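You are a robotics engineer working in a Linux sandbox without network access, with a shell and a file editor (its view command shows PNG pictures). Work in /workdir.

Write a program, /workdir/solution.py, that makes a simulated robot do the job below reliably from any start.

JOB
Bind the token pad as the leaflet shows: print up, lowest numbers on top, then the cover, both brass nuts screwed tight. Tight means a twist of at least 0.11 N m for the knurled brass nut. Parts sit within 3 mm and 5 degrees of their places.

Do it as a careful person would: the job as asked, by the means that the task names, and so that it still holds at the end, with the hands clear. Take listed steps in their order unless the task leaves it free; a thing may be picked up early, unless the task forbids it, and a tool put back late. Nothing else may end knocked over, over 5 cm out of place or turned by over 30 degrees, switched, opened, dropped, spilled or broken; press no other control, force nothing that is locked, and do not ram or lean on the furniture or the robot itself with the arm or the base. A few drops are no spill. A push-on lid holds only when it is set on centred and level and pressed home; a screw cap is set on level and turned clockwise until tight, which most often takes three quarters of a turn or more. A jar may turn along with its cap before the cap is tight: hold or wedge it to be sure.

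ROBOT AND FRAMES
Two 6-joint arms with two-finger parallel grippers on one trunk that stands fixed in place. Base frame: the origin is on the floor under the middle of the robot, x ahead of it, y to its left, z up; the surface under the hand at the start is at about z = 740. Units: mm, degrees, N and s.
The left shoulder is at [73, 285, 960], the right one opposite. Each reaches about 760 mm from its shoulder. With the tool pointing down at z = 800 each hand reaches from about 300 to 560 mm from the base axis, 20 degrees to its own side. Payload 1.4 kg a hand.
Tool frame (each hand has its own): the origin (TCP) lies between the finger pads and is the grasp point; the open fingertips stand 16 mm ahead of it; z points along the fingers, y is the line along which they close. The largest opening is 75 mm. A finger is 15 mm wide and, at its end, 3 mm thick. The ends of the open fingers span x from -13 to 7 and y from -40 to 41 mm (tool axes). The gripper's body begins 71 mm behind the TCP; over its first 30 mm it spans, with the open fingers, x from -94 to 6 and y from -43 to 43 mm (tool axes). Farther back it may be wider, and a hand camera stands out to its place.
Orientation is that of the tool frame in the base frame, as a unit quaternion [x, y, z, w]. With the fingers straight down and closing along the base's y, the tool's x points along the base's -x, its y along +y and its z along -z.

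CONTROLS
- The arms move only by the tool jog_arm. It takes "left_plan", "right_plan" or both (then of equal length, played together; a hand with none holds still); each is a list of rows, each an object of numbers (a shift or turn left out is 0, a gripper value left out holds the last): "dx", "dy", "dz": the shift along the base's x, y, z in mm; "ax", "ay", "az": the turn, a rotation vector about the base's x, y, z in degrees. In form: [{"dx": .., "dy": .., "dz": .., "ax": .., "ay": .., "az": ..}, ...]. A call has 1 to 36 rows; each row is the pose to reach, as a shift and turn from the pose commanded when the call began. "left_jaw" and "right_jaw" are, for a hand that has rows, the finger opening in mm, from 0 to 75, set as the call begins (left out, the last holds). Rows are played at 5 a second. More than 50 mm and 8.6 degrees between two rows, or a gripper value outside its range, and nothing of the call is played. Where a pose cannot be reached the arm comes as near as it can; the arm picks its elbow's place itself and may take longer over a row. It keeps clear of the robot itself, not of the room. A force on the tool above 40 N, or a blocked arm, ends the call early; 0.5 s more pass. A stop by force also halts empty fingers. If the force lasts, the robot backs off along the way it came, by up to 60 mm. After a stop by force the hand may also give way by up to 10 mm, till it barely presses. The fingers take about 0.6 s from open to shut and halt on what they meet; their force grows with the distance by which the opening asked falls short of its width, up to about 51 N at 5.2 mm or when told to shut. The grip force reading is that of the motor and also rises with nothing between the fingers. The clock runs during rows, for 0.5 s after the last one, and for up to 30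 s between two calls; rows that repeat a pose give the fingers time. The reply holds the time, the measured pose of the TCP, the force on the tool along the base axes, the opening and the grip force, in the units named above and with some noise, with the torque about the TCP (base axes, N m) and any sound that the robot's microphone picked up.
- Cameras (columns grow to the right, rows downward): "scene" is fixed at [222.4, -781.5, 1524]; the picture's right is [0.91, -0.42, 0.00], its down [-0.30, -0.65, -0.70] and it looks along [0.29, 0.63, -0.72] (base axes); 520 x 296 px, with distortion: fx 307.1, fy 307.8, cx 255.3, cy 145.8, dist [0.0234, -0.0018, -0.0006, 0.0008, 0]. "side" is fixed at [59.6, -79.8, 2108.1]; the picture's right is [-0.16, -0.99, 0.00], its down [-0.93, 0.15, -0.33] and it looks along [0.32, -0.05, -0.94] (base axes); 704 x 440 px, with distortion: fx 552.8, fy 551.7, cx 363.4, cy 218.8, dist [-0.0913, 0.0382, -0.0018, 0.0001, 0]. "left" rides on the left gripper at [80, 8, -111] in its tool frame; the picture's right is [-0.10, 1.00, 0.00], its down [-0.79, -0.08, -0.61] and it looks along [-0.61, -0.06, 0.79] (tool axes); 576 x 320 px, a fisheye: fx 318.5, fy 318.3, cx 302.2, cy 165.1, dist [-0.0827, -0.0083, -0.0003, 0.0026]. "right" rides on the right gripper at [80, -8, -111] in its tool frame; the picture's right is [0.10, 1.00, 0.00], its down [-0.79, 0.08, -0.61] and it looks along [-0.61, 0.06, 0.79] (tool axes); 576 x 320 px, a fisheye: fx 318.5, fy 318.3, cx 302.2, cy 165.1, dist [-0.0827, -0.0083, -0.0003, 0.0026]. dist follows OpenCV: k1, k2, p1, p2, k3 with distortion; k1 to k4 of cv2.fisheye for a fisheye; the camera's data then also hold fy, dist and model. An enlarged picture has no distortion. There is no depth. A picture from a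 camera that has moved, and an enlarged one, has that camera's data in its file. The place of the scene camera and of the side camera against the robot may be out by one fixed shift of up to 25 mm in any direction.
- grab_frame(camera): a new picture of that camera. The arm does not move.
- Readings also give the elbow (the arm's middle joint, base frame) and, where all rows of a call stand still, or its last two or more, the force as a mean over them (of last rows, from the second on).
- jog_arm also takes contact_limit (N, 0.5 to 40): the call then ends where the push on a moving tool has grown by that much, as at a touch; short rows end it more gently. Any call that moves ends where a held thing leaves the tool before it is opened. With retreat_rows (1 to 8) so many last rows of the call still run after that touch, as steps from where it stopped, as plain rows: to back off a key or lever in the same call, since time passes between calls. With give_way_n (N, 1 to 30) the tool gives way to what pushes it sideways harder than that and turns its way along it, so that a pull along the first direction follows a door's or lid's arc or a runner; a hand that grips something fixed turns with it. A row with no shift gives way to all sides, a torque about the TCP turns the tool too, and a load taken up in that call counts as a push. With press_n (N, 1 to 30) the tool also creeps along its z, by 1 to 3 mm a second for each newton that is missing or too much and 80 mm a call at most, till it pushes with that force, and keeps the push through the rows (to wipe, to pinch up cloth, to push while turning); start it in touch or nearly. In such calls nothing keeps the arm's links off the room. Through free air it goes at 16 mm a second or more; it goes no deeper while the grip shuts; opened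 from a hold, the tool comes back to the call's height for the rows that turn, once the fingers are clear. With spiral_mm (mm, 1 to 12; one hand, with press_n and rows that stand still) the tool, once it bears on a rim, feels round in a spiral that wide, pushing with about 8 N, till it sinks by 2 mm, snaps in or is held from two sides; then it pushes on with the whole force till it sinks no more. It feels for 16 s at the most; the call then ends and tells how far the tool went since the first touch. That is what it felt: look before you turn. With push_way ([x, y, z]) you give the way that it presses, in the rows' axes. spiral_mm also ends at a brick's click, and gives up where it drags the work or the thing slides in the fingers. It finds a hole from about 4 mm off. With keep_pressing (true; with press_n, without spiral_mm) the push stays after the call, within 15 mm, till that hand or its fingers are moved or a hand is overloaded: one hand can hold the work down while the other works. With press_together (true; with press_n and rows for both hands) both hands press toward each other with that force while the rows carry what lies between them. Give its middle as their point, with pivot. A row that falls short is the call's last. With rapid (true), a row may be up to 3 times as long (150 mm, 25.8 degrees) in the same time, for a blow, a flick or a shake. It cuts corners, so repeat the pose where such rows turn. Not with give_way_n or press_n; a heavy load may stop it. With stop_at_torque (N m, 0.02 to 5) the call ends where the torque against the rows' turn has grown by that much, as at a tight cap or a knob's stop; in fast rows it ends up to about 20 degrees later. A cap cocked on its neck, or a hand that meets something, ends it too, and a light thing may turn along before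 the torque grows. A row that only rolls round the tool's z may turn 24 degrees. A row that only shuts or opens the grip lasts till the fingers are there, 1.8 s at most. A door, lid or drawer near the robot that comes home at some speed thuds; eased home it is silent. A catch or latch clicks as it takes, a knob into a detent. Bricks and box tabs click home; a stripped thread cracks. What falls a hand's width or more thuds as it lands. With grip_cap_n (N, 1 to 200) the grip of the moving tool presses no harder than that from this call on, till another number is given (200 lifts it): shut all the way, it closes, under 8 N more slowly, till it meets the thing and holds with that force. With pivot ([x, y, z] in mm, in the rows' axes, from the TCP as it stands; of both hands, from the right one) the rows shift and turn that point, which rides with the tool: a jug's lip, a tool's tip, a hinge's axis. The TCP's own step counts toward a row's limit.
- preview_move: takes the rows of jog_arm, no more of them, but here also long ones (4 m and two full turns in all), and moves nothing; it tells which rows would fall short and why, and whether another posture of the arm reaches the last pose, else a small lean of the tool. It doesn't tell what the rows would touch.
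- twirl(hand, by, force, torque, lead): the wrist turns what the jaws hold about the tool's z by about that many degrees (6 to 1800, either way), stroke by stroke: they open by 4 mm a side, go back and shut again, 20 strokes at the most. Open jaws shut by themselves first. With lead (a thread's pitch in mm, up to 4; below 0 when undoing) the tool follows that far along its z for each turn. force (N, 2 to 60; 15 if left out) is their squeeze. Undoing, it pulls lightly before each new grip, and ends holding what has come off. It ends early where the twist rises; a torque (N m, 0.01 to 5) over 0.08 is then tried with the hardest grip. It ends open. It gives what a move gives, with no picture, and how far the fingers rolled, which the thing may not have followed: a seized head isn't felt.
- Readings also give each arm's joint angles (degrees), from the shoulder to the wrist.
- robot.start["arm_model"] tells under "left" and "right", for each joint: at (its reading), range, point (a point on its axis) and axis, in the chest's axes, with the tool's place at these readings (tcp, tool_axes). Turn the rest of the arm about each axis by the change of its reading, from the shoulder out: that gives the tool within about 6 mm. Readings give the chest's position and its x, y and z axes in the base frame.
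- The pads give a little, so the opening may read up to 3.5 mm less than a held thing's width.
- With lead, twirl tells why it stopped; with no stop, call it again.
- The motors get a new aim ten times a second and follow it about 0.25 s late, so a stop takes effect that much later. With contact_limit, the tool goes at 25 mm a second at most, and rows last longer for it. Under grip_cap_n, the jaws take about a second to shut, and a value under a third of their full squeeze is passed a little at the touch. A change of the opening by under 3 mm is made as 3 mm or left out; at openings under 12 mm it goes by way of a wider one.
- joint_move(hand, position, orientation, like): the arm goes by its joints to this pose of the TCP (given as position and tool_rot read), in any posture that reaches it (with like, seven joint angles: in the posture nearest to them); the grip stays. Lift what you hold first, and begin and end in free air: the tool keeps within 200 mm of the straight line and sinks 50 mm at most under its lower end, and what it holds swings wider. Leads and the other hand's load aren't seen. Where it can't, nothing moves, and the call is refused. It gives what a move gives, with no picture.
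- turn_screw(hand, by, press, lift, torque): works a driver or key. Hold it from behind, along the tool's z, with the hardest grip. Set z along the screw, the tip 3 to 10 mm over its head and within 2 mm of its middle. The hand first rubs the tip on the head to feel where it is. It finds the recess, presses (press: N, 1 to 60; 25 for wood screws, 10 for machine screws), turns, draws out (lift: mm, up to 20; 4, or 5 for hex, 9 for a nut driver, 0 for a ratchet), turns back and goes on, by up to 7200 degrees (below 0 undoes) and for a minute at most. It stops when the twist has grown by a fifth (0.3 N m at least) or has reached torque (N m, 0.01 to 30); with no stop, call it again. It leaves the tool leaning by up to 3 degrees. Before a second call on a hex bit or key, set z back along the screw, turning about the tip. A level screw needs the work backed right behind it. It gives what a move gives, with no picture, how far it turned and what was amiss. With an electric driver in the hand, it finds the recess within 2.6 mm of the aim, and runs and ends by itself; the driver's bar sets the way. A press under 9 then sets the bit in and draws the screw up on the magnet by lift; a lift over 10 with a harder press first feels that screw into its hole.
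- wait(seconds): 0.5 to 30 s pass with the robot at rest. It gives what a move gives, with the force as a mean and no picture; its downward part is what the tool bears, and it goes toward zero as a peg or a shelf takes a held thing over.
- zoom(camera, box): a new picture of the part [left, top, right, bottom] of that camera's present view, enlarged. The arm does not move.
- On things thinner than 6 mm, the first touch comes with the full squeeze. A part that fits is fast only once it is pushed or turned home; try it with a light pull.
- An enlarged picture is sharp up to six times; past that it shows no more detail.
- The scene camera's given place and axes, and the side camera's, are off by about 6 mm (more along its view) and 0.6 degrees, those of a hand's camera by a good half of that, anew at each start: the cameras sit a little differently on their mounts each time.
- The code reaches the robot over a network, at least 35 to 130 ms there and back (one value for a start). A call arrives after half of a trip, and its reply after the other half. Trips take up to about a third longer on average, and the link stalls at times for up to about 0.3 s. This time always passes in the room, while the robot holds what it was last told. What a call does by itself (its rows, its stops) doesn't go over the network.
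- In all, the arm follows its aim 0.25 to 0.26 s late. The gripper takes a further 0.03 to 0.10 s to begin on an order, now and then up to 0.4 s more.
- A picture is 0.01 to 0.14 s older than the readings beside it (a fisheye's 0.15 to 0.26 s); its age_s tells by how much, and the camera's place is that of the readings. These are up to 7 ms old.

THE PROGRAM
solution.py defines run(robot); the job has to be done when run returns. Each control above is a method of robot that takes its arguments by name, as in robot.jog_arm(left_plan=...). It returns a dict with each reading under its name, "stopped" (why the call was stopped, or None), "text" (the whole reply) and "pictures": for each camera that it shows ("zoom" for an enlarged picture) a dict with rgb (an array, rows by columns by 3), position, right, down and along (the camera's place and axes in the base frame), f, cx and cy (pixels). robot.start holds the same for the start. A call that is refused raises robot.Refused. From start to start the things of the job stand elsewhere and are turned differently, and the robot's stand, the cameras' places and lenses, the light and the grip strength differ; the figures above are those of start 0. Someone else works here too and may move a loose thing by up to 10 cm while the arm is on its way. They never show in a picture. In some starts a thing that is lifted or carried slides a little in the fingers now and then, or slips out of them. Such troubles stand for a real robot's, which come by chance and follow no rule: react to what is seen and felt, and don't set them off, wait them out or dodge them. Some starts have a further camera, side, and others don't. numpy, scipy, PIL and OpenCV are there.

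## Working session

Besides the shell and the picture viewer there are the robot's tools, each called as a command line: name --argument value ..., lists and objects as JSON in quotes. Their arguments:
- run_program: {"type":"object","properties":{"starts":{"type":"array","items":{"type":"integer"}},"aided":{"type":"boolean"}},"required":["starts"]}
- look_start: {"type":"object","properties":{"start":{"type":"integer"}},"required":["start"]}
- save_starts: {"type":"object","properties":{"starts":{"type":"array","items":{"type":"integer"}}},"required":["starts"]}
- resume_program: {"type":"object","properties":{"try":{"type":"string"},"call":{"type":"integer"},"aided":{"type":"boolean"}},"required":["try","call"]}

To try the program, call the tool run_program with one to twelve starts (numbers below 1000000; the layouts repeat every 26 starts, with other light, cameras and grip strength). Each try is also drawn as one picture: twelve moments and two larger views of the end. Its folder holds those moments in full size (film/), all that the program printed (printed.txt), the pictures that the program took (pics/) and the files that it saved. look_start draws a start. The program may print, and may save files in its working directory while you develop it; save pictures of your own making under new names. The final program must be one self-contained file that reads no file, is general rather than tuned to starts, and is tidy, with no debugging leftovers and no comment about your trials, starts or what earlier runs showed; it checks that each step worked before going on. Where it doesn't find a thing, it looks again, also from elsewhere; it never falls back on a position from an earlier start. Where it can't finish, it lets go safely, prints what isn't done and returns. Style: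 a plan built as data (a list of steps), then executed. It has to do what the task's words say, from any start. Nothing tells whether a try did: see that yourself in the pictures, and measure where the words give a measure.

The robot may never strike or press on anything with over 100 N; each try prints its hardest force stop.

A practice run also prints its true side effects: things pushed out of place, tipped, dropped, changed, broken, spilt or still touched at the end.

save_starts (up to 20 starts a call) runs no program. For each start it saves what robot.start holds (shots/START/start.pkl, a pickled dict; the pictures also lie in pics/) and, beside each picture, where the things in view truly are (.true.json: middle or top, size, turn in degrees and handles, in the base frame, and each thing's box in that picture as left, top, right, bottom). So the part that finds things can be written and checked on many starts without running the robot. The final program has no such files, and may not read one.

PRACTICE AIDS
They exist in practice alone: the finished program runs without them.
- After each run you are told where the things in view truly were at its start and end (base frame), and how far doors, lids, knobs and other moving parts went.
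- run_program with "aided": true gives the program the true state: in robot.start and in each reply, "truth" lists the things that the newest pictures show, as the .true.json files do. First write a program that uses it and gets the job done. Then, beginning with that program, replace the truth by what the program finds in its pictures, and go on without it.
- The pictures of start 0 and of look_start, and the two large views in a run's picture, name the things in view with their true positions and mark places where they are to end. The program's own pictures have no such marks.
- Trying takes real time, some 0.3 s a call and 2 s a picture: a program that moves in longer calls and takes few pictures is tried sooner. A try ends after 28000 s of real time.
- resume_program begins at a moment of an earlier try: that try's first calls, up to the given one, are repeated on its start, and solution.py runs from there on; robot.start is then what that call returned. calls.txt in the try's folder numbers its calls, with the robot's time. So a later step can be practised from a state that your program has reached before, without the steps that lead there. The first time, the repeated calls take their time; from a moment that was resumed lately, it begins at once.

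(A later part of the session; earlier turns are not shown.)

```bash
cd /workdir && cat src/g_work.py src/j_main.py
```

```text
# ---------------------------------------------------------- handling parts

GRIP, HARD_GRIP = 20.0, 200.0
VANTAGES = np.array(list(itertools.product(range(-120, 121, 10), range(-120, 121, 10), (0, 20, 40))))


def sight_nut(arm, guess, normal=UP):
    return fit_nut(arm.look(apply(guess, nut_points(14)), at_load=True), guess, normal)


def inspect(arm):
    """Measures how the part sits in the hand; gives how far it is from where it was taken to sit."""
    before = arm.held
    guess = arm.tool() @ before
    if tilt_of(guess) > 50:
        return None
    if arm.part == "nut":
        frame = sight_nut(arm, guess, unit(np.cross(UP, arm.tool()[:3, 1])))
    else:
        view = arm.look(apply(guess, slab_corners(12)), at_load=True)
        fit = fit_slab(view, arm.part, arm.tool() @ before, (30, 30, 20, 12, 12, 20), 48)
        fit = fit_slab(view, arm.part, fit.frame, (10, 10, 10, 5, 5, 5), 8)
        debug_fit(arm, view, arm.part, fit)
        frame = fit.frame if fit.good else None
    if frame is None:
        return None
    arm.carry(arm.part, inverse(arm.tool()) @ frame)
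    debug('inhand', difference(inverse(before) @ arm.held, np.eye(4)))
    return np.linalg.norm(arm.load - apply(before, body_of(arm.part)), axis=1).max()


def line_up(bench, name, frame, move):
    """Looks at the part from close by and brings the hand just above it; gives its frame."""
    arm, planned = move.arm, frame
    for gap in (18, 0):
        frame = bench.measure(arm, name, frame)
        if frame is None:
            bench.blind_spots.append(arm.eye())
        if frame is None or distance(frame, planned) > 14 or abs(wrap(yaw_of(frame) - yaw_of(planned))) > 7:
            raise Trouble(f"the {name} isn't where it was")
        if gap:
            arm.straight(frame @ move.stance @ pose(gap * UP) @ move.grip)
    miss = difference(arm.tool(), frame @ move.stance @ pose(18 * UP) @ move.grip)
    if np.linalg.norm(miss[:2]) > (1.2 if name == "nut" else 2.0) or np.linalg.norm(miss[3:]) > 1.2:
        arm.settle(frame @ move.stance @ pose(12 * UP) @ move.grip, [[0, 0, 16]], 1.0 if name == "nut" else 1.6)
    return frame


def gripped(name, frame, move):
    """The frame of a part after the fingers have shut on it: they turn a slab square, or stand a propped one up."""
    if name == "nut":
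        seen = sight_nut(move.arm, frame)
        return frame if seen is None else seen
    width, diagonal = move.arm.reading("width"), np.hypot(WIDTH, THICKNESS[name])
    skew, between_fingers = wrap(2 * yaw_of(move.grip)) / 2, move.grip[:3, 3]
    if width > WIDTH - 1.5 or abs(frame[2, 1]) < 0.1:
        return frame @ move.stance @ pose(rot=turn(UP, 0.7 * skew))
    lean = np.degrees(np.arccos(WIDTH / diagonal) + np.arccos(width / diagonal))
    squared = frame @ move.stance @ pose(between_fingers, turn(UP, skew)) @ pose(-between_fingers)
    stood = squared @ pose(rot=turn((1, 0, 0), np.copysign(lean, frame[2, 1])))
    return shifted(stood, (foot_of(name, frame) - foot_of(name, stood)) * UP)


def after_miss(bench, arm, name):
    """Notes where a grasp has failed, and looks at the slabs round the part again, as they may have moved."""
    bench.blind_spots.append(arm.eye())
    arm.release()
    for other in [other for other, frame in bench.slabs.items() if other != name and distance(frame, arm.tool()) < 150]:
        bench.look_over(other, bench.slabs[other], 3)


def take(bench, name, frame, move):
    """Picks the part up, if it still lies where the move expects it."""
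    arm = move.arm
    bench.go(arm, arm.raised(frame @ move.stance @ move.grip))
    arm.release()
    if tilt_of(frame) < 50:
        frame = line_up(bench, name, frame, move)
    target = frame @ move.stance @ move.grip
    arm.straight(target, 4)
    debug('at grasp', difference(arm.tool(), target), arm.reading('wrist_force'))
    for _ in range(3):
        if arm.tool()[2, 3] > target[2, 3] + 1.5:
            arm.straight(shifted(arm.tool(), -2.2 * UP))
    if arm.tool()[2, 3] > target[2, 3] + 3:
        after_miss(bench, arm, name)
        raise Trouble(f"the fingers don't get down beside the {name}")
    arm.jaws(0, grip_cap_n=HARD_GRIP if name == "nut" else GRIP)
    debug('shut', difference(arm.tool(), target), arm.reading('width'), arm.reading('grip_force'))
    arm.carry(name, inverse(arm.tool()) @ gripped(name, frame, move))
    if not arm.has_hold():
        after_miss(bench, arm, name)
        raise Trouble(f"the fingers haven't got the {name}")
    bench.forget(name, frame)
    arm.straight(shifted(arm.tool(), 20 * UP), 5)
    arm.rise()
    inspect(arm)


def grip_of(arm):
    """The tool in the frame of the part that it holds."""
    return inverse(righted(arm.part, arm.tool() @ arm.held)) @ arm.tool()


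def fingertips(arm):
    return np.array([(x, y * arm.reading("width") / 2, 16) for x in (-8, 7) for y in (-1, 1)])


def overhang(arm):
    """How far the fingertips reach below the held part."""
    return -apply(inverse(arm.held), fingertips(arm))[:, 2].min() - height_of(arm.part)


def set_down(bench, arm, end):
    """Lowers the part to that frame and lets it go; gives the frame at which it is then found.
    A slab that is held on edge is tipped onto its back."""
    name, target = arm.part, end @ grip_of(arm)
    lowest = apply(target, np.vstack([arm.load, fingertips(arm)]))[:, 2].min()
    target = shifted(target, (foot_of(name, end) - lowest) * UP)
    if arm.tool()[2, 3] > target[2, 3] + 50:
        arm.straight(shifted(target, 14 * UP), 10)
    if arm.tool()[2, 3] > target[2, 3] + 1:
        arm.straight(target, 3)
    debug('lowered', difference(arm.tool(), target), arm.reading('wrist_force'))
    frame = arm.tool() @ arm.held
    if tilt_of(frame) < 16:
        sink(arm, arm.tool()[2, 3] - target[2, 3] + 0.5, 3)
    arm.release()
    if abs(frame[2, 1]) > 0.75:
        arm.straight(shifted(arm.tool(), (TABLE + 58 - arm.tool()[2, 3]) * UP), 7)
        arm.straight(shifted(arm.tool(), -55 * unit(frame[:3, 2] * [1, 1, 0])), 5)
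    arm.straight(shifted(arm.tool(), 20 * UP), 7)
    arm.rise()
    if tilt_of(end) > 90:
        end = levelled(shifted(end, 52 * unit(end[:3, 2] * [1, 1, 0])), TABLE + height_of(name))
    bench.note(name, end)
    frame = bench.measure(arm, name, end)
    return bench.locate(name, end) if frame is None else frame


def lay_down(bench, arm, spots):
    """Sets the part down on the first of these spots that the hand gets at; gives its frame."""
    grip, obstacles = grip_of(arm), bench.obstacles(arm.part, arm.tool() @ arm.held)
    spots = spots[np.minimum(arm.margin(spots @ grip), arm.margin(arm.raised(spots @ grip))) > 1]
    if not len(spots):
        raise Trouble(f"there is no room to lay the {arm.part} down")
    spot = next((spot for spot in spots[:200] if clearance(spot @ grip, obstacles) > 5), spots[0])
    bench.go(arm, arm.raised(spot @ grip))
    inspect(arm)
    return set_down(bench, arm, spot)


def drag(arm, shift):
    """Moves the tool by that much, adding what friction swallows."""
    start, length = arm.tool(), np.linalg.norm(shift)
    for step in (length + 5, 7, 7, 7, 7):
        if (arm.tool() - start)[:3, 3] @ unit(shift) < length:
            arm.straight(shifted(arm.tool(), step * unit(shift)), 4)
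    debug('drag', shift, (arm.tool() - start)[:3, 3], arm.reading('wrist_force'))


def rub(bench, arm, tool, depth, shifts, give=0.0):
    """Presses the shut fingertips on what lies under that pose, and moves them by one shift after the other.
    They follow it down as far as it may give way."""
    bench.go(arm, arm.raised(tool))
    arm.jaws(0, grip_cap_n=GRIP)
    arm.straight(shifted(tool, 6 * UP), 5)
    arm.straight(shifted(tool, -depth * UP), 2)
    debug('rub', difference(arm.tool(), tool), arm.reading('wrist_force'))
    for shift in shifts:
        while tool[2, 3] - give + 3 < arm.tool()[2, 3] and arm.reading("wrist_force")[2] < 4 and depth < give + 16:
            arm.straight(shifted(arm.tool(), -4 * UP), 2)
            depth += 4
        drag(arm, shift)
    arm.straight(shifted(arm.tool(), (depth + 20) * UP), 6)
    let_go(bench)


def slide(bench, name, frame, costs_at):
    """Drags a part over the table to where that function's costs are low; gives its frame.
    The fuller the pad, the harder the fingertips bear on it."""
    move = best_slide(bench, name, frame, costs_at)
    if move is None:
        raise Trouble(f"no hand gets at the {name} where it lies")
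    end = levelled(move.ends[0], move.ends[0, 2, 3])
    depth = 12 + (4 * bench.stack.index(name) if name in bench.stack else 0)
    drop = min(frame[2, 3] - end[2, 3], REST[2])
    rub(bench, move.arm, frame @ move.grip, depth, [np.append((end - frame)[:2, 3], -drop)])
    bench.forget(name, frame)
    bench.note(name, end)
    return bench.locate(name, end)


def nudge(bench, point, shifts):
    """Pushes a nut at that point with the shut fingertips, by the first of these shifts that is handy."""
    obstacles = bench.obstacles("nut", pose(point))
    ranks, yaws, pitches = np.transpose(list(itertools.product(range(len(shifts)), (-90, 90), (0, 20, 40))))
    ways = unit(np.array(shifts)[ranks])
    strokes = np.array(shifts)[ranks] + 10 * ways
    starts = np.array([pointing(point - 20 * way, np.degrees(np.arctan2(way[1], way[0])) + yaw, pitch) @ pose(-16 * UP)
                       for way, yaw, pitch in zip(ways, yaws, pitches)])
    costs = efforts(bench.arms, starts, np.eye(4)[None], 60)[..., 0] + pitches + 20 * ranks
    costs[:, [min(clearance(shifted(start, share * stroke), obstacles, 0) for share in (0, 0.5, 1)) < 2
              for start, stroke in zip(starts, strokes)]] = np.inf
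    if not np.isfinite(costs).any():
        raise Trouble("no hand gets at the nut where it lies")
    hand, best = np.unravel_index(costs.argmin(), costs.shape)
    arm = bench.arms[hand]
    debug('nudge', arm.hand, point, ways[best])
    bench.go(arm, arm.raised(starts[best]))
    arm.jaws(0, grip_cap_n=GRIP)
    arm.reach(starts[best], 4, 1.5)
    drag(arm, strokes[best])
    arm.rise()
    arm.release()


def topple(bench, frame):
    """Tips over a nut that stands on its rim; gives its frame."""
    middle, axis = apply(frame, -NUT_HEIGHT / 2 * UP), frame[:3, 2]
    way = axis * np.sign(axis @ (middle - bench.pad()[:3, 3])) * np.sign(bench.pad()[2, 3] - middle[2])
    aslant = [turn(UP, side * yaw) @ way * 40 for yaw in (45, 70, 90, 115) for side in (1, -1)]
    nudge(bench, middle + 7 * UP, [14 * way, -14 * way, *aslant])
    return bench.locate("nut", frame)


def fetch(bench, name, frame, goals, goal_costs):
    """Gets the part into a hand that can take it to one of the goals; gives that arm."""
    for _ in range(6):
        if name == "nut" and tilt_of(frame) > 45:
            frame = topple(bench, frame)
            continue
        move, last = next_move(bench, name, frame, goals, goal_costs)
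        if move is None:
            frame = slide(bench, name, frame, lambda ends: grasp_costs(bench, name, ends))
            continue
        take(bench, name, frame, move)
        if last:
            return move.arm
        frame = lay_down(bench, move.arm, move.ends)
    raise Trouble(f"the {name} doesn't come to lie handily")


def vantage(bench, arm, tool, heads):
    """A pose near that one from which the camera sees these post heads past the load. If it can be helped,
    no nut lies behind them, and the camera hasn't looked from there in vain."""
    tools = shifted(np.tile(tool, (len(VANTAGES), 1, 1)), VANTAGES)
    local = (heads - tools[:, None, :3, 3]) @ tool[:3, :3]
    eye = arm.lens.pose[:3, 3]
    sights = eye + np.linspace(0.2, 1, 40)[:, None, None, None] * (local - eye)
    free = outside([*gripper_hulls(float(arm.reading("width"))), arm.load], sights).min((0, 2)) > 7
    shown = arm.lens.shows(arm.lens.project(local), 12).all(1)
    costs = np.where(free & shown & (arm.margin(tools) > 5), np.linalg.norm(VANTAGES, axis=1), np.inf)
    if not np.isfinite(costs).any():
        raise Trouble("the posts can't be seen past the hand")
    eyes = apply(tool, eye) + VANTAGES
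    for nut in bench.nuts:
        aside = np.cross(apply(nut, -NUT_HEIGHT / 2 * UP) - heads, unit(heads - eyes[:, None]))
        costs += 8 * np.maximum(24 - np.linalg.norm(aside, axis=2).min(1), 0)
    for spot in bench.blind_spots:
        costs += 25 * (np.linalg.norm(eyes - spot, axis=1) < 22)
    return tools[costs.argmin()]


def sight_head(arm, head, within=np.inf):
    """Where a post's head is, or None if none shows so near to that point."""
    frame = fit_post(arm.look(apply(pose(head), revolved([(13, -6), (13, 10)]))), pose(head))
    return None if frame is None or distance(frame, pose(head)) > within else frame[:3, 3]


def sight_posts(arm, heads):
    """A level frame midway between the posts' heads, set like the pad's; None if they aren't about there."""
    seen = [sight_head(arm, head) for head in heads]
    if any(point is None for point in seen):
        return None
    eye, span = arm.eye(), seen[1] - seen[0]
    middle = eye + (np.mean(seen, 0) - eye) * np.linalg.norm(HOLES[1] - HOLES[0]) / np.linalg.norm(span)
    debug('posts', np.linalg.norm(span), middle - heads.mean(0))
    if abs(middle[2] - heads[0, 2]) > 3.5:
        return None
    return flat_pose(*middle, np.degrees(np.arctan2(span[1], span[0]))) @ pose(-HOLES.mean(0))


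def recheck_pad(bench, arm):
    """After the posts didn't show where they should: either the pad has moved, or this is no place to look from."""
    bench.blind_spots.append(arm.eye())
    if bench.measure(arm, bench.stack[-1], bench.pad()) is None:
        bench.locate(bench.stack[-1], bench.pad())


def sink(arm, depth, slack):
    """Goes straight down by that much, unless the hand falls behind by more than the slack."""
    goal, behind = arm.tool()[2, 3] - depth, 0.0
    while arm.tool()[2, 3] > goal + 0.7 and behind < slack:
        before = arm.tool()
        step = np.clip(before[2, 3] - goal, 2.5, 6)
        arm.straight(shifted(before, -step * UP), 1.3)
        gained = before[2, 3] - arm.tool()[2, 3]
        behind += max(step - gained, -1)
        debug('sink', round(step, 1), difference(arm.tool(), before)[:3], arm.reading('wrist_force'))
        if gained < step / 2 and arm.reading("wrist_force")[2] > 4.5:
            break


def let_go(bench):
    """Empties both hands, laying down what they still hold, and lifts them clear."""
    for arm in bench.arms:
        name = arm.part
        if name:
            frame = levelled(arm.tool() @ arm.held, TABLE + height_of(name))
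            if arm.has_hold():
                arm.rise()
                spots, costs = free_spots(bench, name, frame)
                costs = costs + efforts([arm], spots, grip_of(arm)[None]).ravel() + 0.1 * distance(spots, frame)
                lay_down(bench, arm, spots[np.argsort(costs)])
            else:
                bench.note(name, frame)
        arm.carry(None)
        arm.push(0)
        arm.release()
        arm.rise()


# ---------------------------------------------------------------- the plan

def withdraw(bench):
    let_go(bench)
    for arm in bench.arms:
        bench.park(arm)


Step = collections.namedtuple("Step", "title action arguments")
PLAN = [
    Step("find the parts", Bench.survey, ()),
    Step("lay the back board within easy reach", place_board, ()),
    *[Step(f"put the {name} wad on the posts", stack, (name,)) for name in WADS],
    Step("put the cover on", stack, ("cover",)),
    Step("screw the first nut tight", screw, (0,)),
    Step("screw the second nut tight", screw, (1,)),
    Step("take the hands away", withdraw, ()),
]


def carry_out(bench, step, tries=12):
    """Does a step; after a trouble it empties the hands and starts the step anew."""
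    bench.blind_spots.clear()
    for number in range(tries):
        try:
            if number:
                let_go(bench)
            step.action(bench, *step.arguments)
            checkpoint(bench, step.title.split()[2] + str(PLAN.index(step)))
            return True
        except (Trouble, ValueError, LookupError, cv2.error) as trouble:
            print(f"Trouble: {trouble}")
    return False


def run(robot):
    bench = Bench(robot)
    for number, step in enumerate(PLAN):
        if not carry_out(bench, step):
            carry_out(bench, PLAN[-1], 3)
            print("Not done: " + "; ".join(step.title for step in PLAN[number:-1] or PLAN[-1:]))
            return
    print("Done: the pad is bound")
```

```bash
cd /workdir && cat src/i_nuts.py; cat rs.sh mk.sh dev/x33.py dev/x41.py dev/xdrop.py
```

```text
# ------------------------------------------------------------------- nuts

THREAD_START = TABLE + POST_TOP - 2.2 + NUT_HEIGHT
PITCH = 1.0
STROKE = 180.0
HOLD_DOWN = 26.0        # the press that keeps the pad from turning along with a tight nut
FLEX = 0.14             # how much lower the tool reads for each newton of that press


def rolled(frame, centre, degrees):
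    """The pose, turned clockwise about the upright through that point."""
    return pose(centre, turn(UP, -degrees)) @ pose(-centre) @ frame


def roll_range(arm, centre):
    """The headings between which the hand can turn clockwise about a nut there."""
    ends = []
    for way in (1, -1):
        yaws = arm.azimuth(centre) + way * np.arange(0, 112, 4)
        tools = np.array([[pointing(centre + rise * UP, yaw) for yaw in yaws] for rise in (4, 24)])
        ends.append(yaws[max(np.cumprod(arm.margin(tools).min(0) > 4).sum() - 1, 0)])
    return ends


def hand_heading(arm, centre):
    middle = arm.azimuth(centre)
    return middle + wrap(yaw_of(arm.tool()) + 180 - middle)


def nut_top(bench, post):
    """The height of a nut's top, by the turns that it has made."""
    return max(THREAD_START - PITCH * bench.turns[post], bench.pad(NUT_HEIGHT)[2, 3])


def nuts_on_posts(bench):
    """Looks the pad over; gives the tops of the nuts on its posts, by post, and notes the loose ones."""
    cover = bench.locate("cover", bench.pad())
    arm = min(bench.arms, key=lambda arm: distance(arm.tool(), cover))
    bench.nuts, found = [nut for nut in bench.nuts if nut[2, 3] < cover[2, 3]], {}
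    for guess in search_pad(arm.look(apply(cover, slab_corners(16, (0, 18)))), cover):
        post = np.linalg.norm(apply(cover, HOLES) - guess[:3, 3], axis=1).argmin()
        hole = apply(cover, HOLES[post])
        near = np.linalg.norm((guess[:3, 3] - hole)[:2]) < 12
        nut = (fit_nut if near else fit_loose_nut)(arm.look(apply(guess, nut_points(14))), guess)
        sight = (guess if nut is None else nut)[:3, 3] - arm.eye()
        top = arm.eye() + sight * ((hole - arm.eye())[:2] @ sight[:2]) / (sight[:2] @ sight[:2])
        debug('on post', post, top - hole)
        if np.linalg.norm((top - hole)[:2]) < 4 and 6 < top[2] - hole[2] < 24:
            found[post] = top
        elif near and bench.turns[post] < 1:
            nudge(bench, np.array([*guess[:2, 3], TABLE + POST_TOP + 4]),
                  [turn(UP, yaw) @ unit((guess[:3, 3] - hole) * [1, 1, 0]) * 14 for yaw in (0, -30, 30)])
            raise Trouble("a nut lay against a post")
        elif nut is not None:
            bench.note("nut", levelled(nut, bench.pad(NUT_HEIGHT)[2, 3]))
    return found


def nut_over(arm, point, gap):
    """The tool's pose that has the held nut so far above that point, with room for a clockwise stroke."""
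    tool = pointing(point, arm.azimuth(point) + 60)
    return shifted(tool, point + (NUT_HEIGHT + gap) * UP - (tool @ arm.held)[:3, 3])


def aim_at_post(bench, arm, post):
    """Looks past the held nut for the post; gives its head."""
    for _ in range(4):
        head = bench.heads()[post]
        bench.go(arm, vantage(bench, arm, nut_over(arm, head, 18), head[None]))
        if inspect(arm) is None or overhang(arm) + NUT_HEIGHT < 1.5:
            raise Trouble("the nut doesn't sit well in the fingers")
        seen = sight_head(arm, head, 8)
        if seen is not None:
            return seen
        recheck_pad(bench, arm)
    raise Trouble("the post can't be made out")


def bear_on_post(bench, arm, post, offset, tolerance):
    """Lowers the held nut onto the post, so far off along the tool's x and y; gives the tool's height there."""
    point = aim_at_post(bench, arm, post) + arm.tool()[:3, :2] @ offset
    for _ in range(3):
        arm.settle(nut_over(arm, point, 4), arm.held[None, :3, 3], tolerance)
        slid = inspect(arm)
        if slid is not None and slid < 1.2:
            break
    goal = shifted(arm.tool(), -12 * UP)
    arm.straight(goal, 1.2)
    arm.pushed = max(arm.tool()[2, 3] - goal[2, 3], 0)
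    debug('bear', offset, (point + NUT_HEIGHT * UP - (arm.tool() @ arm.held)[:3, 3]) @ arm.tool()[:3, :3], arm.reading('wrist_force'))
    return arm.tool()[2, 3]


def lift_off(arm, undo=0):
    """Lifts the held nut off the post, after turning it back by so much in case it has caught the thread."""
    if undo:
        arm.straight(rolled(arm.tool(), (arm.tool() @ arm.held)[:3, 3], -undo))
    arm.push(0)
    arm.straight(shifted(arm.tool(), 16 * UP), 4)


def set_nut(bench, arm, post):
    """Sets the held nut on the post's end; gives its middle. The post is in the bore if the nut gets
    lower than it does with its underside on the post."""
    for number, offset in enumerate(((0, 0), (-0.8, 0), (0, 0.8), (0, -0.8), (0.8, 0), (-1.5, 0))):
        if number:
            lift_off(arm, 20)
        on_top = bear_on_post(bench, arm, post, (0, 6.5), 1.5)
        lift_off(arm)
        sunk = on_top - bear_on_post(bench, arm, post, offset, 0.5)
        debug('RESULT nut', number, round(sunk, 2))
        if sunk > 0.9:
            break
    bench.turns[post] = 0.0
    centre = np.array([*(arm.tool() @ arm.held)[:2, 3], THREAD_START])
    arm.carry(None)
    return centre


def turn_back(arm, centre):
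    """Lets the nut go, lifts the fingers off it and turns back for the next stroke."""
    arm.push(0)
    now = hand_heading(arm, centre)
    span = min(STROKE, 90 * ((roll_range(arm, centre)[0] + 6 - now) // 90))
    above = pointing(centre + 24 * UP, now)
    turning = [rolled(above, centre, -angle) for angle in np.linspace(0, span, int(abs(span) / 7.7) + 2)]
    arm.play([arm.tool()] * 2 + approach(arm.tool(), above, 2) + turning + turning[-1:], 44)


def grip_nut(arm, centre):
    """Takes the nut on a post by its upper half, from above; gives its middle."""
    nut = sight_nut(arm, pose(centre))
    if nut is None or distance(nut, pose(centre)) > 14:
        raise Trouble("the nut isn't on its post")
    middle = np.array([*nut[:2, 3], centre[2]])
    target = pointing(middle + 11.5 * UP, hand_heading(arm, centre))
    arm.reach(target, 4, 2.0)
    width = arm.jaws(0, grip_cap_n=HARD_GRIP)
    debug('regrip', middle - centre, difference(arm.tool(), target)[:3], width)
    if not -5 < width - 2 * NUT_RADIUS < 3:
        raise Trouble("the fingers have missed the nut")
    return middle


def roll(bench, arm, post, centre, degrees, **options):
    """Turns the gripped nut clockwise; gives its middle, and whether the turn was cut short."""
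    tool, before = arm.tool(), hand_heading(arm, centre)
    angles = np.linspace(0, degrees, max(int(degrees / 7.7) + 2, 4))[1:]
    stopped = arm.play([rolled(tool, centre, angle) for angle in angles], **options)
    turned = before - hand_heading(arm, centre)
    bench.turns[post] += turned / 360
    drift = (arm.tool() - rolled(tool, centre, turned))[:2, 3]
    return np.array([*centre[:2] + drift, nut_top(bench, post)]), stopped


def twist(arm, count):
    """The torque that the hand turns clockwise with, as a mean of so many readings."""
    moments = [arm.reading("moment")[2]]
    for _ in range(count - 1):
        arm.link.call("wait", seconds=0.5)
        moments.append(arm.reading("moment")[2])
    return np.mean(moments)


def hold_down(arm):
    for _ in range(4):
        missing = HOLD_DOWN - arm.reading("wrist_force")[2]
        if missing > 4:
            arm.push(min(arm.pushed + min(missing, 16), 70))


def tighten(bench, arm, post, centre, room, idle):
    """Turns on in small steps, holding the pad down through the nut; gives its middle and whether it is
    tight, which is when the torque exceeds that of the freely running nut by enough."""
    torque = 0.0
    for _ in range(int(room // 10)):
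        hold_down(arm)
        centre, before = roll(bench, arm, post, centre, 10)[0], torque
        gap = arm.tool()[2, 3] + FLEX * arm.reading("wrist_force")[2] - 16 - bench.pad()[2, 3]
        torque = twist(arm, 1) - idle
        torque = twist(arm, 6) - idle if torque > 0.05 else torque
        debug('tighten', round(bench.turns[post], 2), 'torque', round(torque, 3), 'gap', round(gap, 1), arm.reading('width'), arm.reading('wrist_force'), arm.tool()[:3, 3], round(arm.pushed))
        if gap < 1.5:
            break   # fingertips that rub on the cover would falsify the torque
        if torque > 0.16 or min(torque, before) > 0.13:
            return centre, True
    return centre, False


def run_down(bench, arm, post, centre):
    """Turns the gripped nut stroke by stroke till it is tight."""
    idle, free_turns = [0.08], (THREAD_START - bench.pad(NUT_HEIGHT)[2, 3]) / PITCH - 0.6
    for _ in range(24):
        last = max(roll_range(arm, centre)[1], arm.azimuth(centre) - STROKE / 2 - 6)
        span = min(hand_heading(arm, centre) - last, 360 * (free_turns - bench.turns[post]))
        if span > 15:
            arm.push(11)
            centre, stopped = roll(bench, arm, post, centre, span, stop_at_torque=0.14)
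            debug('stroke', round(span), round(bench.turns[post], 2), centre, arm.tool()[2, 3].round(1), arm.reading('width'), arm.reading('wrist_force'), arm.reading('moment'))
            idle += [] if stopped else [twist(arm, 2)]
        room = hand_heading(arm, centre) - last
        if room > 30:
            centre, tight = tighten(bench, arm, post, centre, room, np.median(idle))
            if tight:
                return
        turn_back(arm, centre)
        centre = grip_nut(arm, centre)
    raise Trouble("the nut turns and turns without getting tight")


def screw(bench, post):
    """Screws a nut tight on that post."""
    bring_pad_near(bench)
    top = nuts_on_posts(bench).get(post)
    costs = turning_costs(bench.arms, bench.heads()[[post]])
    if top is None:
        hint = min(bench.nuts, key=lambda nut: distance(nut, bench.pad()), default=None)
        goals = np.array([flat_pose(*bench.heads()[post] + NUT_HEIGHT * UP, yaw) for yaw in range(0, 360, 20)])
        arm = fetch(bench, "nut", find_loose(bench, "nut", hint), goals, costs)
        centre = set_nut(bench, arm, post)
    else:
        arm, centre = bench.arms[costs.argmin()], np.array([*top[:2], nut_top(bench, post)])
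        bench.go(arm, pointing(centre + 30 * UP, min(roll_range(arm, centre)[0], arm.azimuth(centre) + STROKE / 2)))
        centre = grip_nut(arm, centre)
    run_down(bench, arm, post, centre)
    let_go(bench)
    top = nuts_on_posts(bench).get(post)
    if top is None or top[2] > bench.slabs["cover"][2, 3] + NUT_HEIGHT + 4:
        raise Trouble("the nut isn't down on the cover")
#!/bin/sh
# rs.sh run tag extra.py... : build with an embedded checkpoint
run=$1; tag=$2; shift; shift
./mk.sh "$@"
python3 - $run $tag <<'P'
import sys,glob,pickle,base64,zlib
f=glob.glob(f'runs/{sys.argv[1]}*/ck_{sys.argv[2]}.pkl')[0]; raw=open(f,'rb').read()
open('solution.py','a').write('STATE = %r\n'%base64.b64encode(zlib.compress(raw)).decode())
print(f,'call',pickle.loads(raw)['call'])
P
#!/bin/sh
cat src/[a-w]_*.py "$@" dev/harness.py > solution.py
python3 -m pyflakes solution.py 2>/dev/null | grep -v -E "LOG|imported but|redefinition"; python3 -c "import ast;ast.parse(open('solution.py').read())"

def run(robot):
    b = restore(robot)
    let_go(b)
    for step in PLAN[FIRST:]:
        if not carry_out(b, step, 4): break

def run(robot):
    b = restore(robot)
    for name, f in PATCH.items(): b.slabs[name] = flat_pose(*f)
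    let_go(b)
    for step in PLAN[FIRST:LAST]:
        if not carry_out(b, step, 5): break


_settle, _drops, _rng = Arm.settle, collections.Counter(), None
def _dropping(self, target, points, tolerance, tries=10):
    global _rng
    if _rng is None:
        _rng = np.random.default_rng(int(abs(self.link.robot.start['left_position'][0]) * 10) + SEED)
    if not self.part or _drops[self.part] >= DROPS.get(self.part, 0):
        return _settle(self, target, points, tolerance, tries)
    _drops[self.part] += 1
    _settle(self, target, points, tolerance, 1)
    u = _rng.random()
    shift = np.array([*_rng.normal(0, 8, 2), _rng.uniform(0, 20)]) if u < 0.3 else np.array([*_rng.uniform(-50, 50, 2), _rng.uniform(14, 35)])
    if shift.any(): self.straight(shifted(self.tool(), shift), 8)
    local = (self.tool() @ self.held)[:3, :3].T @ shift
    name = self.part
    self.link.call('jog_arm', **{f'{self.hand}_plan': [{}] * 6, f'{self.hand}_jaw': 75.0})
    self.link.call('jog_arm', **{f'{self.hand}_plan': [{'dz': 25}, {'dz': 50}, {'dz': 50}]})
    r = self.link.robot.grab_frame(camera='scene')
    T = {t['name']: t for t in r['truth']}
    B = T.get('back board')
    for t in r['truth']:
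        if name in t['name'] and 'rest' not in t['name'] and B:
            debug('DROP', name, local.round(), '->', (turn(UP, -B['yaw']) @ (np.array(t['centre']) - B['centre'])).round() + [0, 0, 27], 'yaw', round(wrap(t['yaw'] - B['yaw'])), 'tilt', t['tilt'])
    self.straight(self.tool())
Arm.settle = _dropping
```

```bash
cd /workdir && ls runs | grep 095; d=$(ls -d runs/095*1009); grep -n -E "DROP|seat|unseen|round|Trouble" $d/dbg.txt | sed -n 1,200p | awk 'length<220' | tail -60 | cut -c1-200 | head -60; cat dev/harness.py | head -90
```

```text
095_start1001
095_start1002
095_start1003
095_start1004
095_start1005
095_start1006
095_start1007
095_start1008
095_start1009
095_start1010
573:617 round [447.06 145.   795.  ] tilt 0.0 score 0.97 found 1.0 err 0.095
574:617 unseen cover []
581:630 round [511.04 200.07 752.08] tilt 0.0 score 0.86 found 0.93 err 0.093
584:633 round [512.33 199.41 751.36] tilt 0.0 score 0.83 found 0.83 err 0.107
586:637 round [512.   199.35 751.33] tilt 0.0 score 0.89 found 0.92 err 0.132
589:641 round [510.59 201.9  749.35] tilt 0.0 score 0.9 found 0.78 err 0.12
590:645 round [510.62 202.51 824.85] tilt 0.97 score 0.9 found 0.76 err 0.083
592:648 round [418.37  60.36 829.96] tilt 0.99 score 0.85 found 0.74 err 0.059
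594:649 round [403.65  49.7  795.  ] tilt 0.0 score 0.97 found 1.0 err 0.059
596:654 DROP nut [ 12. -39.  32.] -> [-90.   0.   5.] yaw -118 tilt 0
597:654 DROP nut [ 12. -39.  32.] -> [-219.  -65.    5.] yaw 51 tilt 0
598:Trouble: the nut slipped from the left hand
602:662 round [405.54   8.57 749.02] tilt 0.0 score 0.46 found 0.47 err 0.067
604:663 round [405.23   8.86 749.76] tilt 0.0 score 0.51 found 0.46 err 0.038
607:Trouble: the nut isn't where it was
613:682 round [406.15  10.2  746.9 ] tilt 0.0 score 0.55 found 0.33 err 0.31
615:684 round [ 411.85 -137.6   748.64] tilt 0.0 score 0.71 found 0.96 err 0.191
618:688 round [ 411.35 -136.24  751.86] tilt 0.0 score 0.84 found 0.82 err 0.025
620:691 round [ 410.97 -135.68  748.45] tilt 0.0 score 0.89 found 0.96 err 0.172
623:695 round [ 409.58 -136.74  749.77] tilt 0.0 score 0.88 found 0.67 err 0.157
624:699 round [ 407.51 -138.04  825.73] tilt 0.73 score 0.87 found 0.83 err 0.118
626:702 round [341.35 -89.24 829.62] tilt 0.67 score 0.87 found 0.74 err 0.061
631:710 round [339.43 -90.53 752.88] tilt 0.0 score 0.82 found 0.75 err 0.016
634:716 round [339.34 -91.49 751.05] tilt 0.0 score 0.83 found 0.85 err 0.027
636:719 round [339.61 -91.09 751.29] tilt 0.0 score 0.87 found 0.92 err 0.049
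639:723 round [339.71 -91.11 751.65] tilt 0.0 score 0.9 found 0.64 err 0.058
640:727 round [337.66 -88.23 827.57] tilt 0.7 score 0.87 found 0.68 err 0.045
642:730 round [418.72  58.39 830.51] tilt 0.86 score 0.86 found 0.74 err 0.155
644:731 round [403.53  49.61 795.  ] tilt 0.0 score 0.96 found 1.0 err 0.056
646:736 DROP nut [15. 30. 28.] -> [-90.   0.   5.] yaw -118 tilt 0
647:736 DROP nut [15. 30. 28.] -> [-31. 165.  10.] yaw -82 tilt 90
648:Trouble: the nut slipped from the left hand
655:751 round [279.49 134.48 742.72] tilt 90.0 score 0.72 found 0.83 err 0.219
659:762 round [274.96 112.94 749.71] tilt 0.0 score 0.82 found 0.97 err 0.116
661:763 round [275.12 112.75 749.01] tilt 0.0 score 0.87 found 0.99 err 0.133
664:766 round [275.29 112.25 748.68] tilt 0.0 score 0.85 found 0.94 err 0.116
666:769 round [275.17 112.85 750.15] tilt 0.0 score 0.91 found 0.99 err 0.142
669:773 round [274.49 113.67 751.2 ] tilt 0.0 score 0.92 found 0.75 err 0.119
670:777 round [272.78 113.99 826.03] tilt 0.6 score 0.89 found 0.56 err 0.064
672:780 round [416.55  59.18 827.47] tilt 0.27 score 0.84 found 0.68 err 0.091
674:781 round [403.58  49.57 795.  ] tilt 0.0 score 0.84 found 1.0 err 0.093
676:784 round [401.34  54.75 812.35] tilt 0.19 score 0.82 found 0.64 err 0.067
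679:791 round [416.87  59.17 830.45] tilt 0.59 score 0.85 found 0.71 err 0.104
681:792 round [403.72  49.48 795.  ] tilt 0.0 score 0.84 found 1.0 err 0.053
684:796 round [403.27  49.61 809.8 ] tilt 0.09 score 0.82 found 0.69 err 0.099
689:804 round [405.94  51.92 802.  ] tilt 0.0 score 0.77 found 0.82 err 0.084
692:814 round [405.29  51.7  802.81] tilt 0.0 score 0.76 found 0.75 err 0.142
695:824 round [405.12  51.5  803.14] tilt 0.0 score 0.77 found 0.76 err 0.081
698:834 round [404.86  53.01 801.63] tilt 0.0 score 0.78 found 0.78 err 0.081
701:844 round [405.58  52.8  801.26] tilt 0.0 score 0.77 found 0.81 err 0.155
704:854 round [406.71  52.56 800.21] tilt 0.0 score 0.77 found 0.79 err 0.141
707:864 round [406.41  52.8  800.06] tilt 0.0 score 0.77 found 0.81 err 0.105
710:876 round [406.44  53.75 799.12] tilt 0.0 score 0.78 found 0.78 err 0.136
713:886 round [406.6   53.97 797.67] tilt 0.0 score 0.77 found 0.79 err 0.139
716:896 round [406.14  53.64 799.09] tilt 0.0 score 0.76 found 0.78 err 0.134
719:906 round [407.86  54.59 796.66] tilt 0.0 score 0.76 found 0.75 err 0.082
736:936 round [410.07  54.24 796.97] tilt 0.0 score 0.77 found 0.81 err 0.125
747:974 round [411.42  46.41 797.79] tilt 0.0 score 0.7 found 0.85 err 0.073
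750:975 round [411.28  46.61 798.23] tilt 0.0 score 0.63 found 0.85 err 0.069
753:976 round [411.32  46.51 798.03] tilt 0.0 score 0.64 found 0.85 err 0.082


# ======== development harness ========
import pickle as _pickle, time as _time, traceback as _tb
class _Log:
    def __init__(s, robot):
        s._r = robot; s.start = robot.start; s.Refused = robot.Refused; s.log = [('start', {}, s._strip(robot.start))]; s.n = 0
    def _strip(s, r):
        o = {k: v for k, v in r.items() if k != 'pictures'}
        o['pictures'] = {c: {k: v for k, v in p.items() if k != 'rgb'} for c, p in r.get('pictures', {}).items()}
        return o
    def __getattr__(s, name):
        f = getattr(s._r, name)
        def g(**kw):
            s.n += 1
            try:
                r = f(**kw)
            except s.Refused as e:
                s.log.append((name, kw, {'refused': str(e)})); print('REFUSED', s.n, name, e); raise
            s.log.append((name, kw, s._strip(r)))
            for c, p in r.get('pictures', {}).items():
                p['call'] = s.n
            return r
        return g
_run = run
def run(robot):
    L = _Log(robot); globals()['LOG'] = L
    t = _time.time()
    try:
        _run(L)
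    except Exception:
        print(_tb.format_exc())
    finally:
        _pickle.dump(L.log, open('log.pkl', 'wb'))
        print('real', round(_time.time() - t), 'calls', L.n)
_dbg = open('dbg.txt', 'w')
_print = print
def print(*a, **k):
    _print(*a, **k, file=_dbg); _dbg.flush()
    if a and str(a[0]).startswith(('Traceback', 'Trouble', 'real', 'Not done', 'Done')): _print(*a, **k)
np.set_printoptions(suppress=True, precision=2, linewidth=190)
def debug(*a):
    print(LOG.n, *a)
def debug_view(arm, view, hulls):
    LOG.log[-1][2]['view'] = dict(pose=view.pose.copy(), tool=arm.tool(), width=float(arm.reading('width')), cast=view.cast, hand=arm.hand, hulls=hulls)
    view.call = LOG.n
def debug_fit(arm, view, name, fit, *more):
    LOG.log[view.call][2].setdefault('fits', []).append((name, inverse(view.pose) @ fit.frame))
    debug('fit', name, fit.good, fit.support, fit.frame[:3, 3], round(yaw_of(fit.frame), 2), 'tilt', round(tilt_of(fit.frame), 2), np.array(more))
def debug_round(view, frame, targets, score, found, errors):
    LOG.log[view.call][2].setdefault('marks', []).append(targets)
    LOG.log[view.call][2].setdefault('rounds', []).append(inverse(view.pose) @ frame)
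    debug('round', frame[:3, 3], 'tilt', round(tilt_of(frame), 2), 'score', round(float(score), 2), 'found', round(found, 2), 'err', round(float(np.median(abs(errors))) if len(errors) else 9, 3))
def checkpoint(b, tag):
    b.link.call('wait', seconds=0.5)
    state = dict(call=LOG.n + BASE, bench={k: v for k, v in vars(b).items() if k not in ('link', 'arms', 'calibration')}, cal=vars(b.calibration),
                 arms=[{k: v for k, v in vars(a).items() if k not in ('link', 'calibration', 'kinematics', 'lens')} for a in b.arms],
                 kin=[vars(a.kinematics) for a in b.arms], lens=[{**vars(a.lens), 'rgb': a.lens.rgb.shape} for a in b.arms])
    _pickle.dump(state, open(f'ck_{tag}.pkl', 'wb')); debug('CHECKPOINT', tag, state['call'])
BASE = 0
def restore(robot):
    import base64, zlib
    global BASE
    st = _pickle.loads(zlib.decompress(base64.b64decode(STATE))); BASE = st['call']
    def make(cls, d):
        o = cls.__new__(cls); vars(o).update(d); return o
    b = make(Bench, {'bumps': [], 'blind_spots': [], 'printed': {}, **st['bench']}); b.link = Link(robot); b.calibration = make(Calibration, {'sightings': collections.Counter(), **st['cal']})
    b.arms = [make(Arm, {**a, 'link': b.link, 'calibration': b.calibration, 'kinematics': make(Kinematics, k), 'lens': make(View, {**l, 'rgb': np.zeros(l['rgb'])})})
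              for a, k, l in zip(st['arms'], st['kin'], st['lens'])]
    for a in b.arms: a.zeroed = a.kinematics.solve(pointing(a.kinematics.base * [1, 1, 0] + ZEROED_AT, 0))
    return b
```

```bash
cd /workdir && cat dev/t_heads.py dev/v2.py; cat src/b_cam.py
```

```text
# refit all post-head sightings of some runs with the present code and compare with the logged fit
from v2 import *
import glob,re
G['debug_round']=lambda view,frame,t,score,found,err: info.update(score=score,found=found,err=np.median(abs(err)) if len(err) else 9)
info={}
for d in sorted(glob.glob(f'../runs/{sys.argv[1]}*')):
    run=d.split('/')[-1]; L=load(run); out=[]
    for n,(a,k,r) in enumerate(L):
        if n and r.get('rounds'):
            F=r['view']['pose']@r['rounds'][0]
            if abs(F[2,3]-795)>1.2 or len(r['marks'][0])>26: continue
            v=getview(L,n); guess=pose(F[:3,3])
            f=G['fit_post'](v,guess)
            out.append((n,*((f-F)[:2,3] if f is not None else (9,9)),info['score'],info['found'],info['err']))
    out=np.array(out); np.set_printoptions(suppress=True,precision=2,linewidth=150)
    print(run,len(out),'score',np.percentile(out[:,3],[0,50]),'err',np.percentile(out[:,5],[50,100])); print(out[np.hypot(out[:,1],out[:,2])>0.15])
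from common import *; from draw import *
import cv2, numpy as np
G=lib('a_geom','b_cam','c_vision'); globals().update(G)
def getview(L,n):
    r=L[n][2]; v=View(pic(L,n)); d=r['view']; v.pose=d['pose']; v.tool=d['tool']; v.width=d['width']; v.hand=d['hand']
    return read_colours(v,d['cast'],[apply(d['tool'],h) for h in d.get('hulls',gripper_hulls(d['width']))])
if __name__=='__main__':
    run,cols,sc,g=sys.argv[1],int(sys.argv[2]),float(sys.argv[3]),float(sys.argv[4])
    L=load(run); ims=[]
    ns=[n for n,(a,k,r) in enumerate(L) if n and r.get('view')]
    sel=[]
    for a in sys.argv[5:]:
        if a=='wide': sel+=[n for n in ns if L[n][1]['box'][2]-L[n][1]['box'][0]>440]
        elif '-' in a: lo,hi=map(int,a.split('-')); sel+=[n for n in ns if lo<=n<=hi]
        else: sel.append(int(a))
    for n in sel or ns:
        v=getview(L,n); im=(255*(v.rgb[:,:,::-1]/255.)**(1/g)).astype(np.uint8).copy()
        for name,F in L[n][2].get('fits',[]): draw_fit(G,v,name,v.pose@F,im)
        for P in L[n][2].get('marks',[]):
            for p in P: cv2.circle(im,(int(p[0]*16),int(p[1]*16)),12,(255,0,255),-1,cv2.LINE_AA,4)
        cv2.putText(im,str(n),(4,26),0,1.0,(0,255,255),2); ims.append(im)
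    tile(ims,cols,'/workdir/dev/t.png',sc)


# ----------------------------------------------------------------- cameras

class View:
    """One picture with its camera."""

    def __init__(self, picture):
        self.rgb = np.asarray(picture["rgb"], np.float32)[..., :3]
        axes = np.column_stack([picture["right"], picture["down"], picture["along"]])
        self.pose = pose(picture["position"], Rotation.from_matrix(axes).as_matrix())
        self.focal = np.array([picture["f"], picture.get("fy", picture["f"])], float)
        self.centre = np.array([picture["cx"], picture["cy"]], float)
        self.model, self.dist = picture.get("model"), picture.get("dist")

    def project(self, points):
        """Pixels of base-frame points; far outside the picture for those that it can't show."""
        local = (np.asarray(points, float) - self.pose[:3, 3]) @ self.pose[:3, :3]
        flat = local[..., :2] / np.maximum(local[..., 2:], 1e-3)
        r2 = (flat ** 2).sum(-1, keepdims=True)
        if self.model == "fisheye":
            angle = np.arctan(np.sqrt(r2))
            bent = angle * (1 + sum(k * angle ** (2 * i + 2) for i, k in enumerate(self.dist)))
            flat = np.where(r2 < 4, flat * bent / np.sqrt(r2 + 1e-12), 99)
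        elif self.model == "radial":
            k1, k2, p1, p2, k3 = self.dist
            x, y = flat[..., :1], flat[..., 1:]
            bent = flat * (1 + k1 * r2 + k2 * r2 ** 2 + k3 * r2 ** 3) + np.concatenate(
                [2 * p1 * x * y + p2 * (r2 + 2 * x * x), p1 * (r2 + 2 * y * y) + 2 * p2 * x * y], -1)
            flat = np.where(r2 < 2, bent, 99)
        return np.clip(flat * self.focal + self.centre, -2e4, 2e4)

    def ray(self, pixel):
        """The direction in which a pixel of an enlarged picture looks."""
        return unit(self.pose[:3, :3] @ np.append((pixel - self.centre) / self.focal, 1))

    def shows(self, pixels, border=0):
        height, width = self.rgb.shape[:2]
        return ((pixels >= border) & (pixels <= [width - 1 - border, height - 1 - border])).all(-1)


def sample(image, pixels):
    """Bilinear values of an image at a 2-D array of pixels."""
    return cv2.remap(image, pixels.astype(np.float32), None, cv2.INTER_LINEAR, borderMode=cv2.BORDER_REPLICATE)
```

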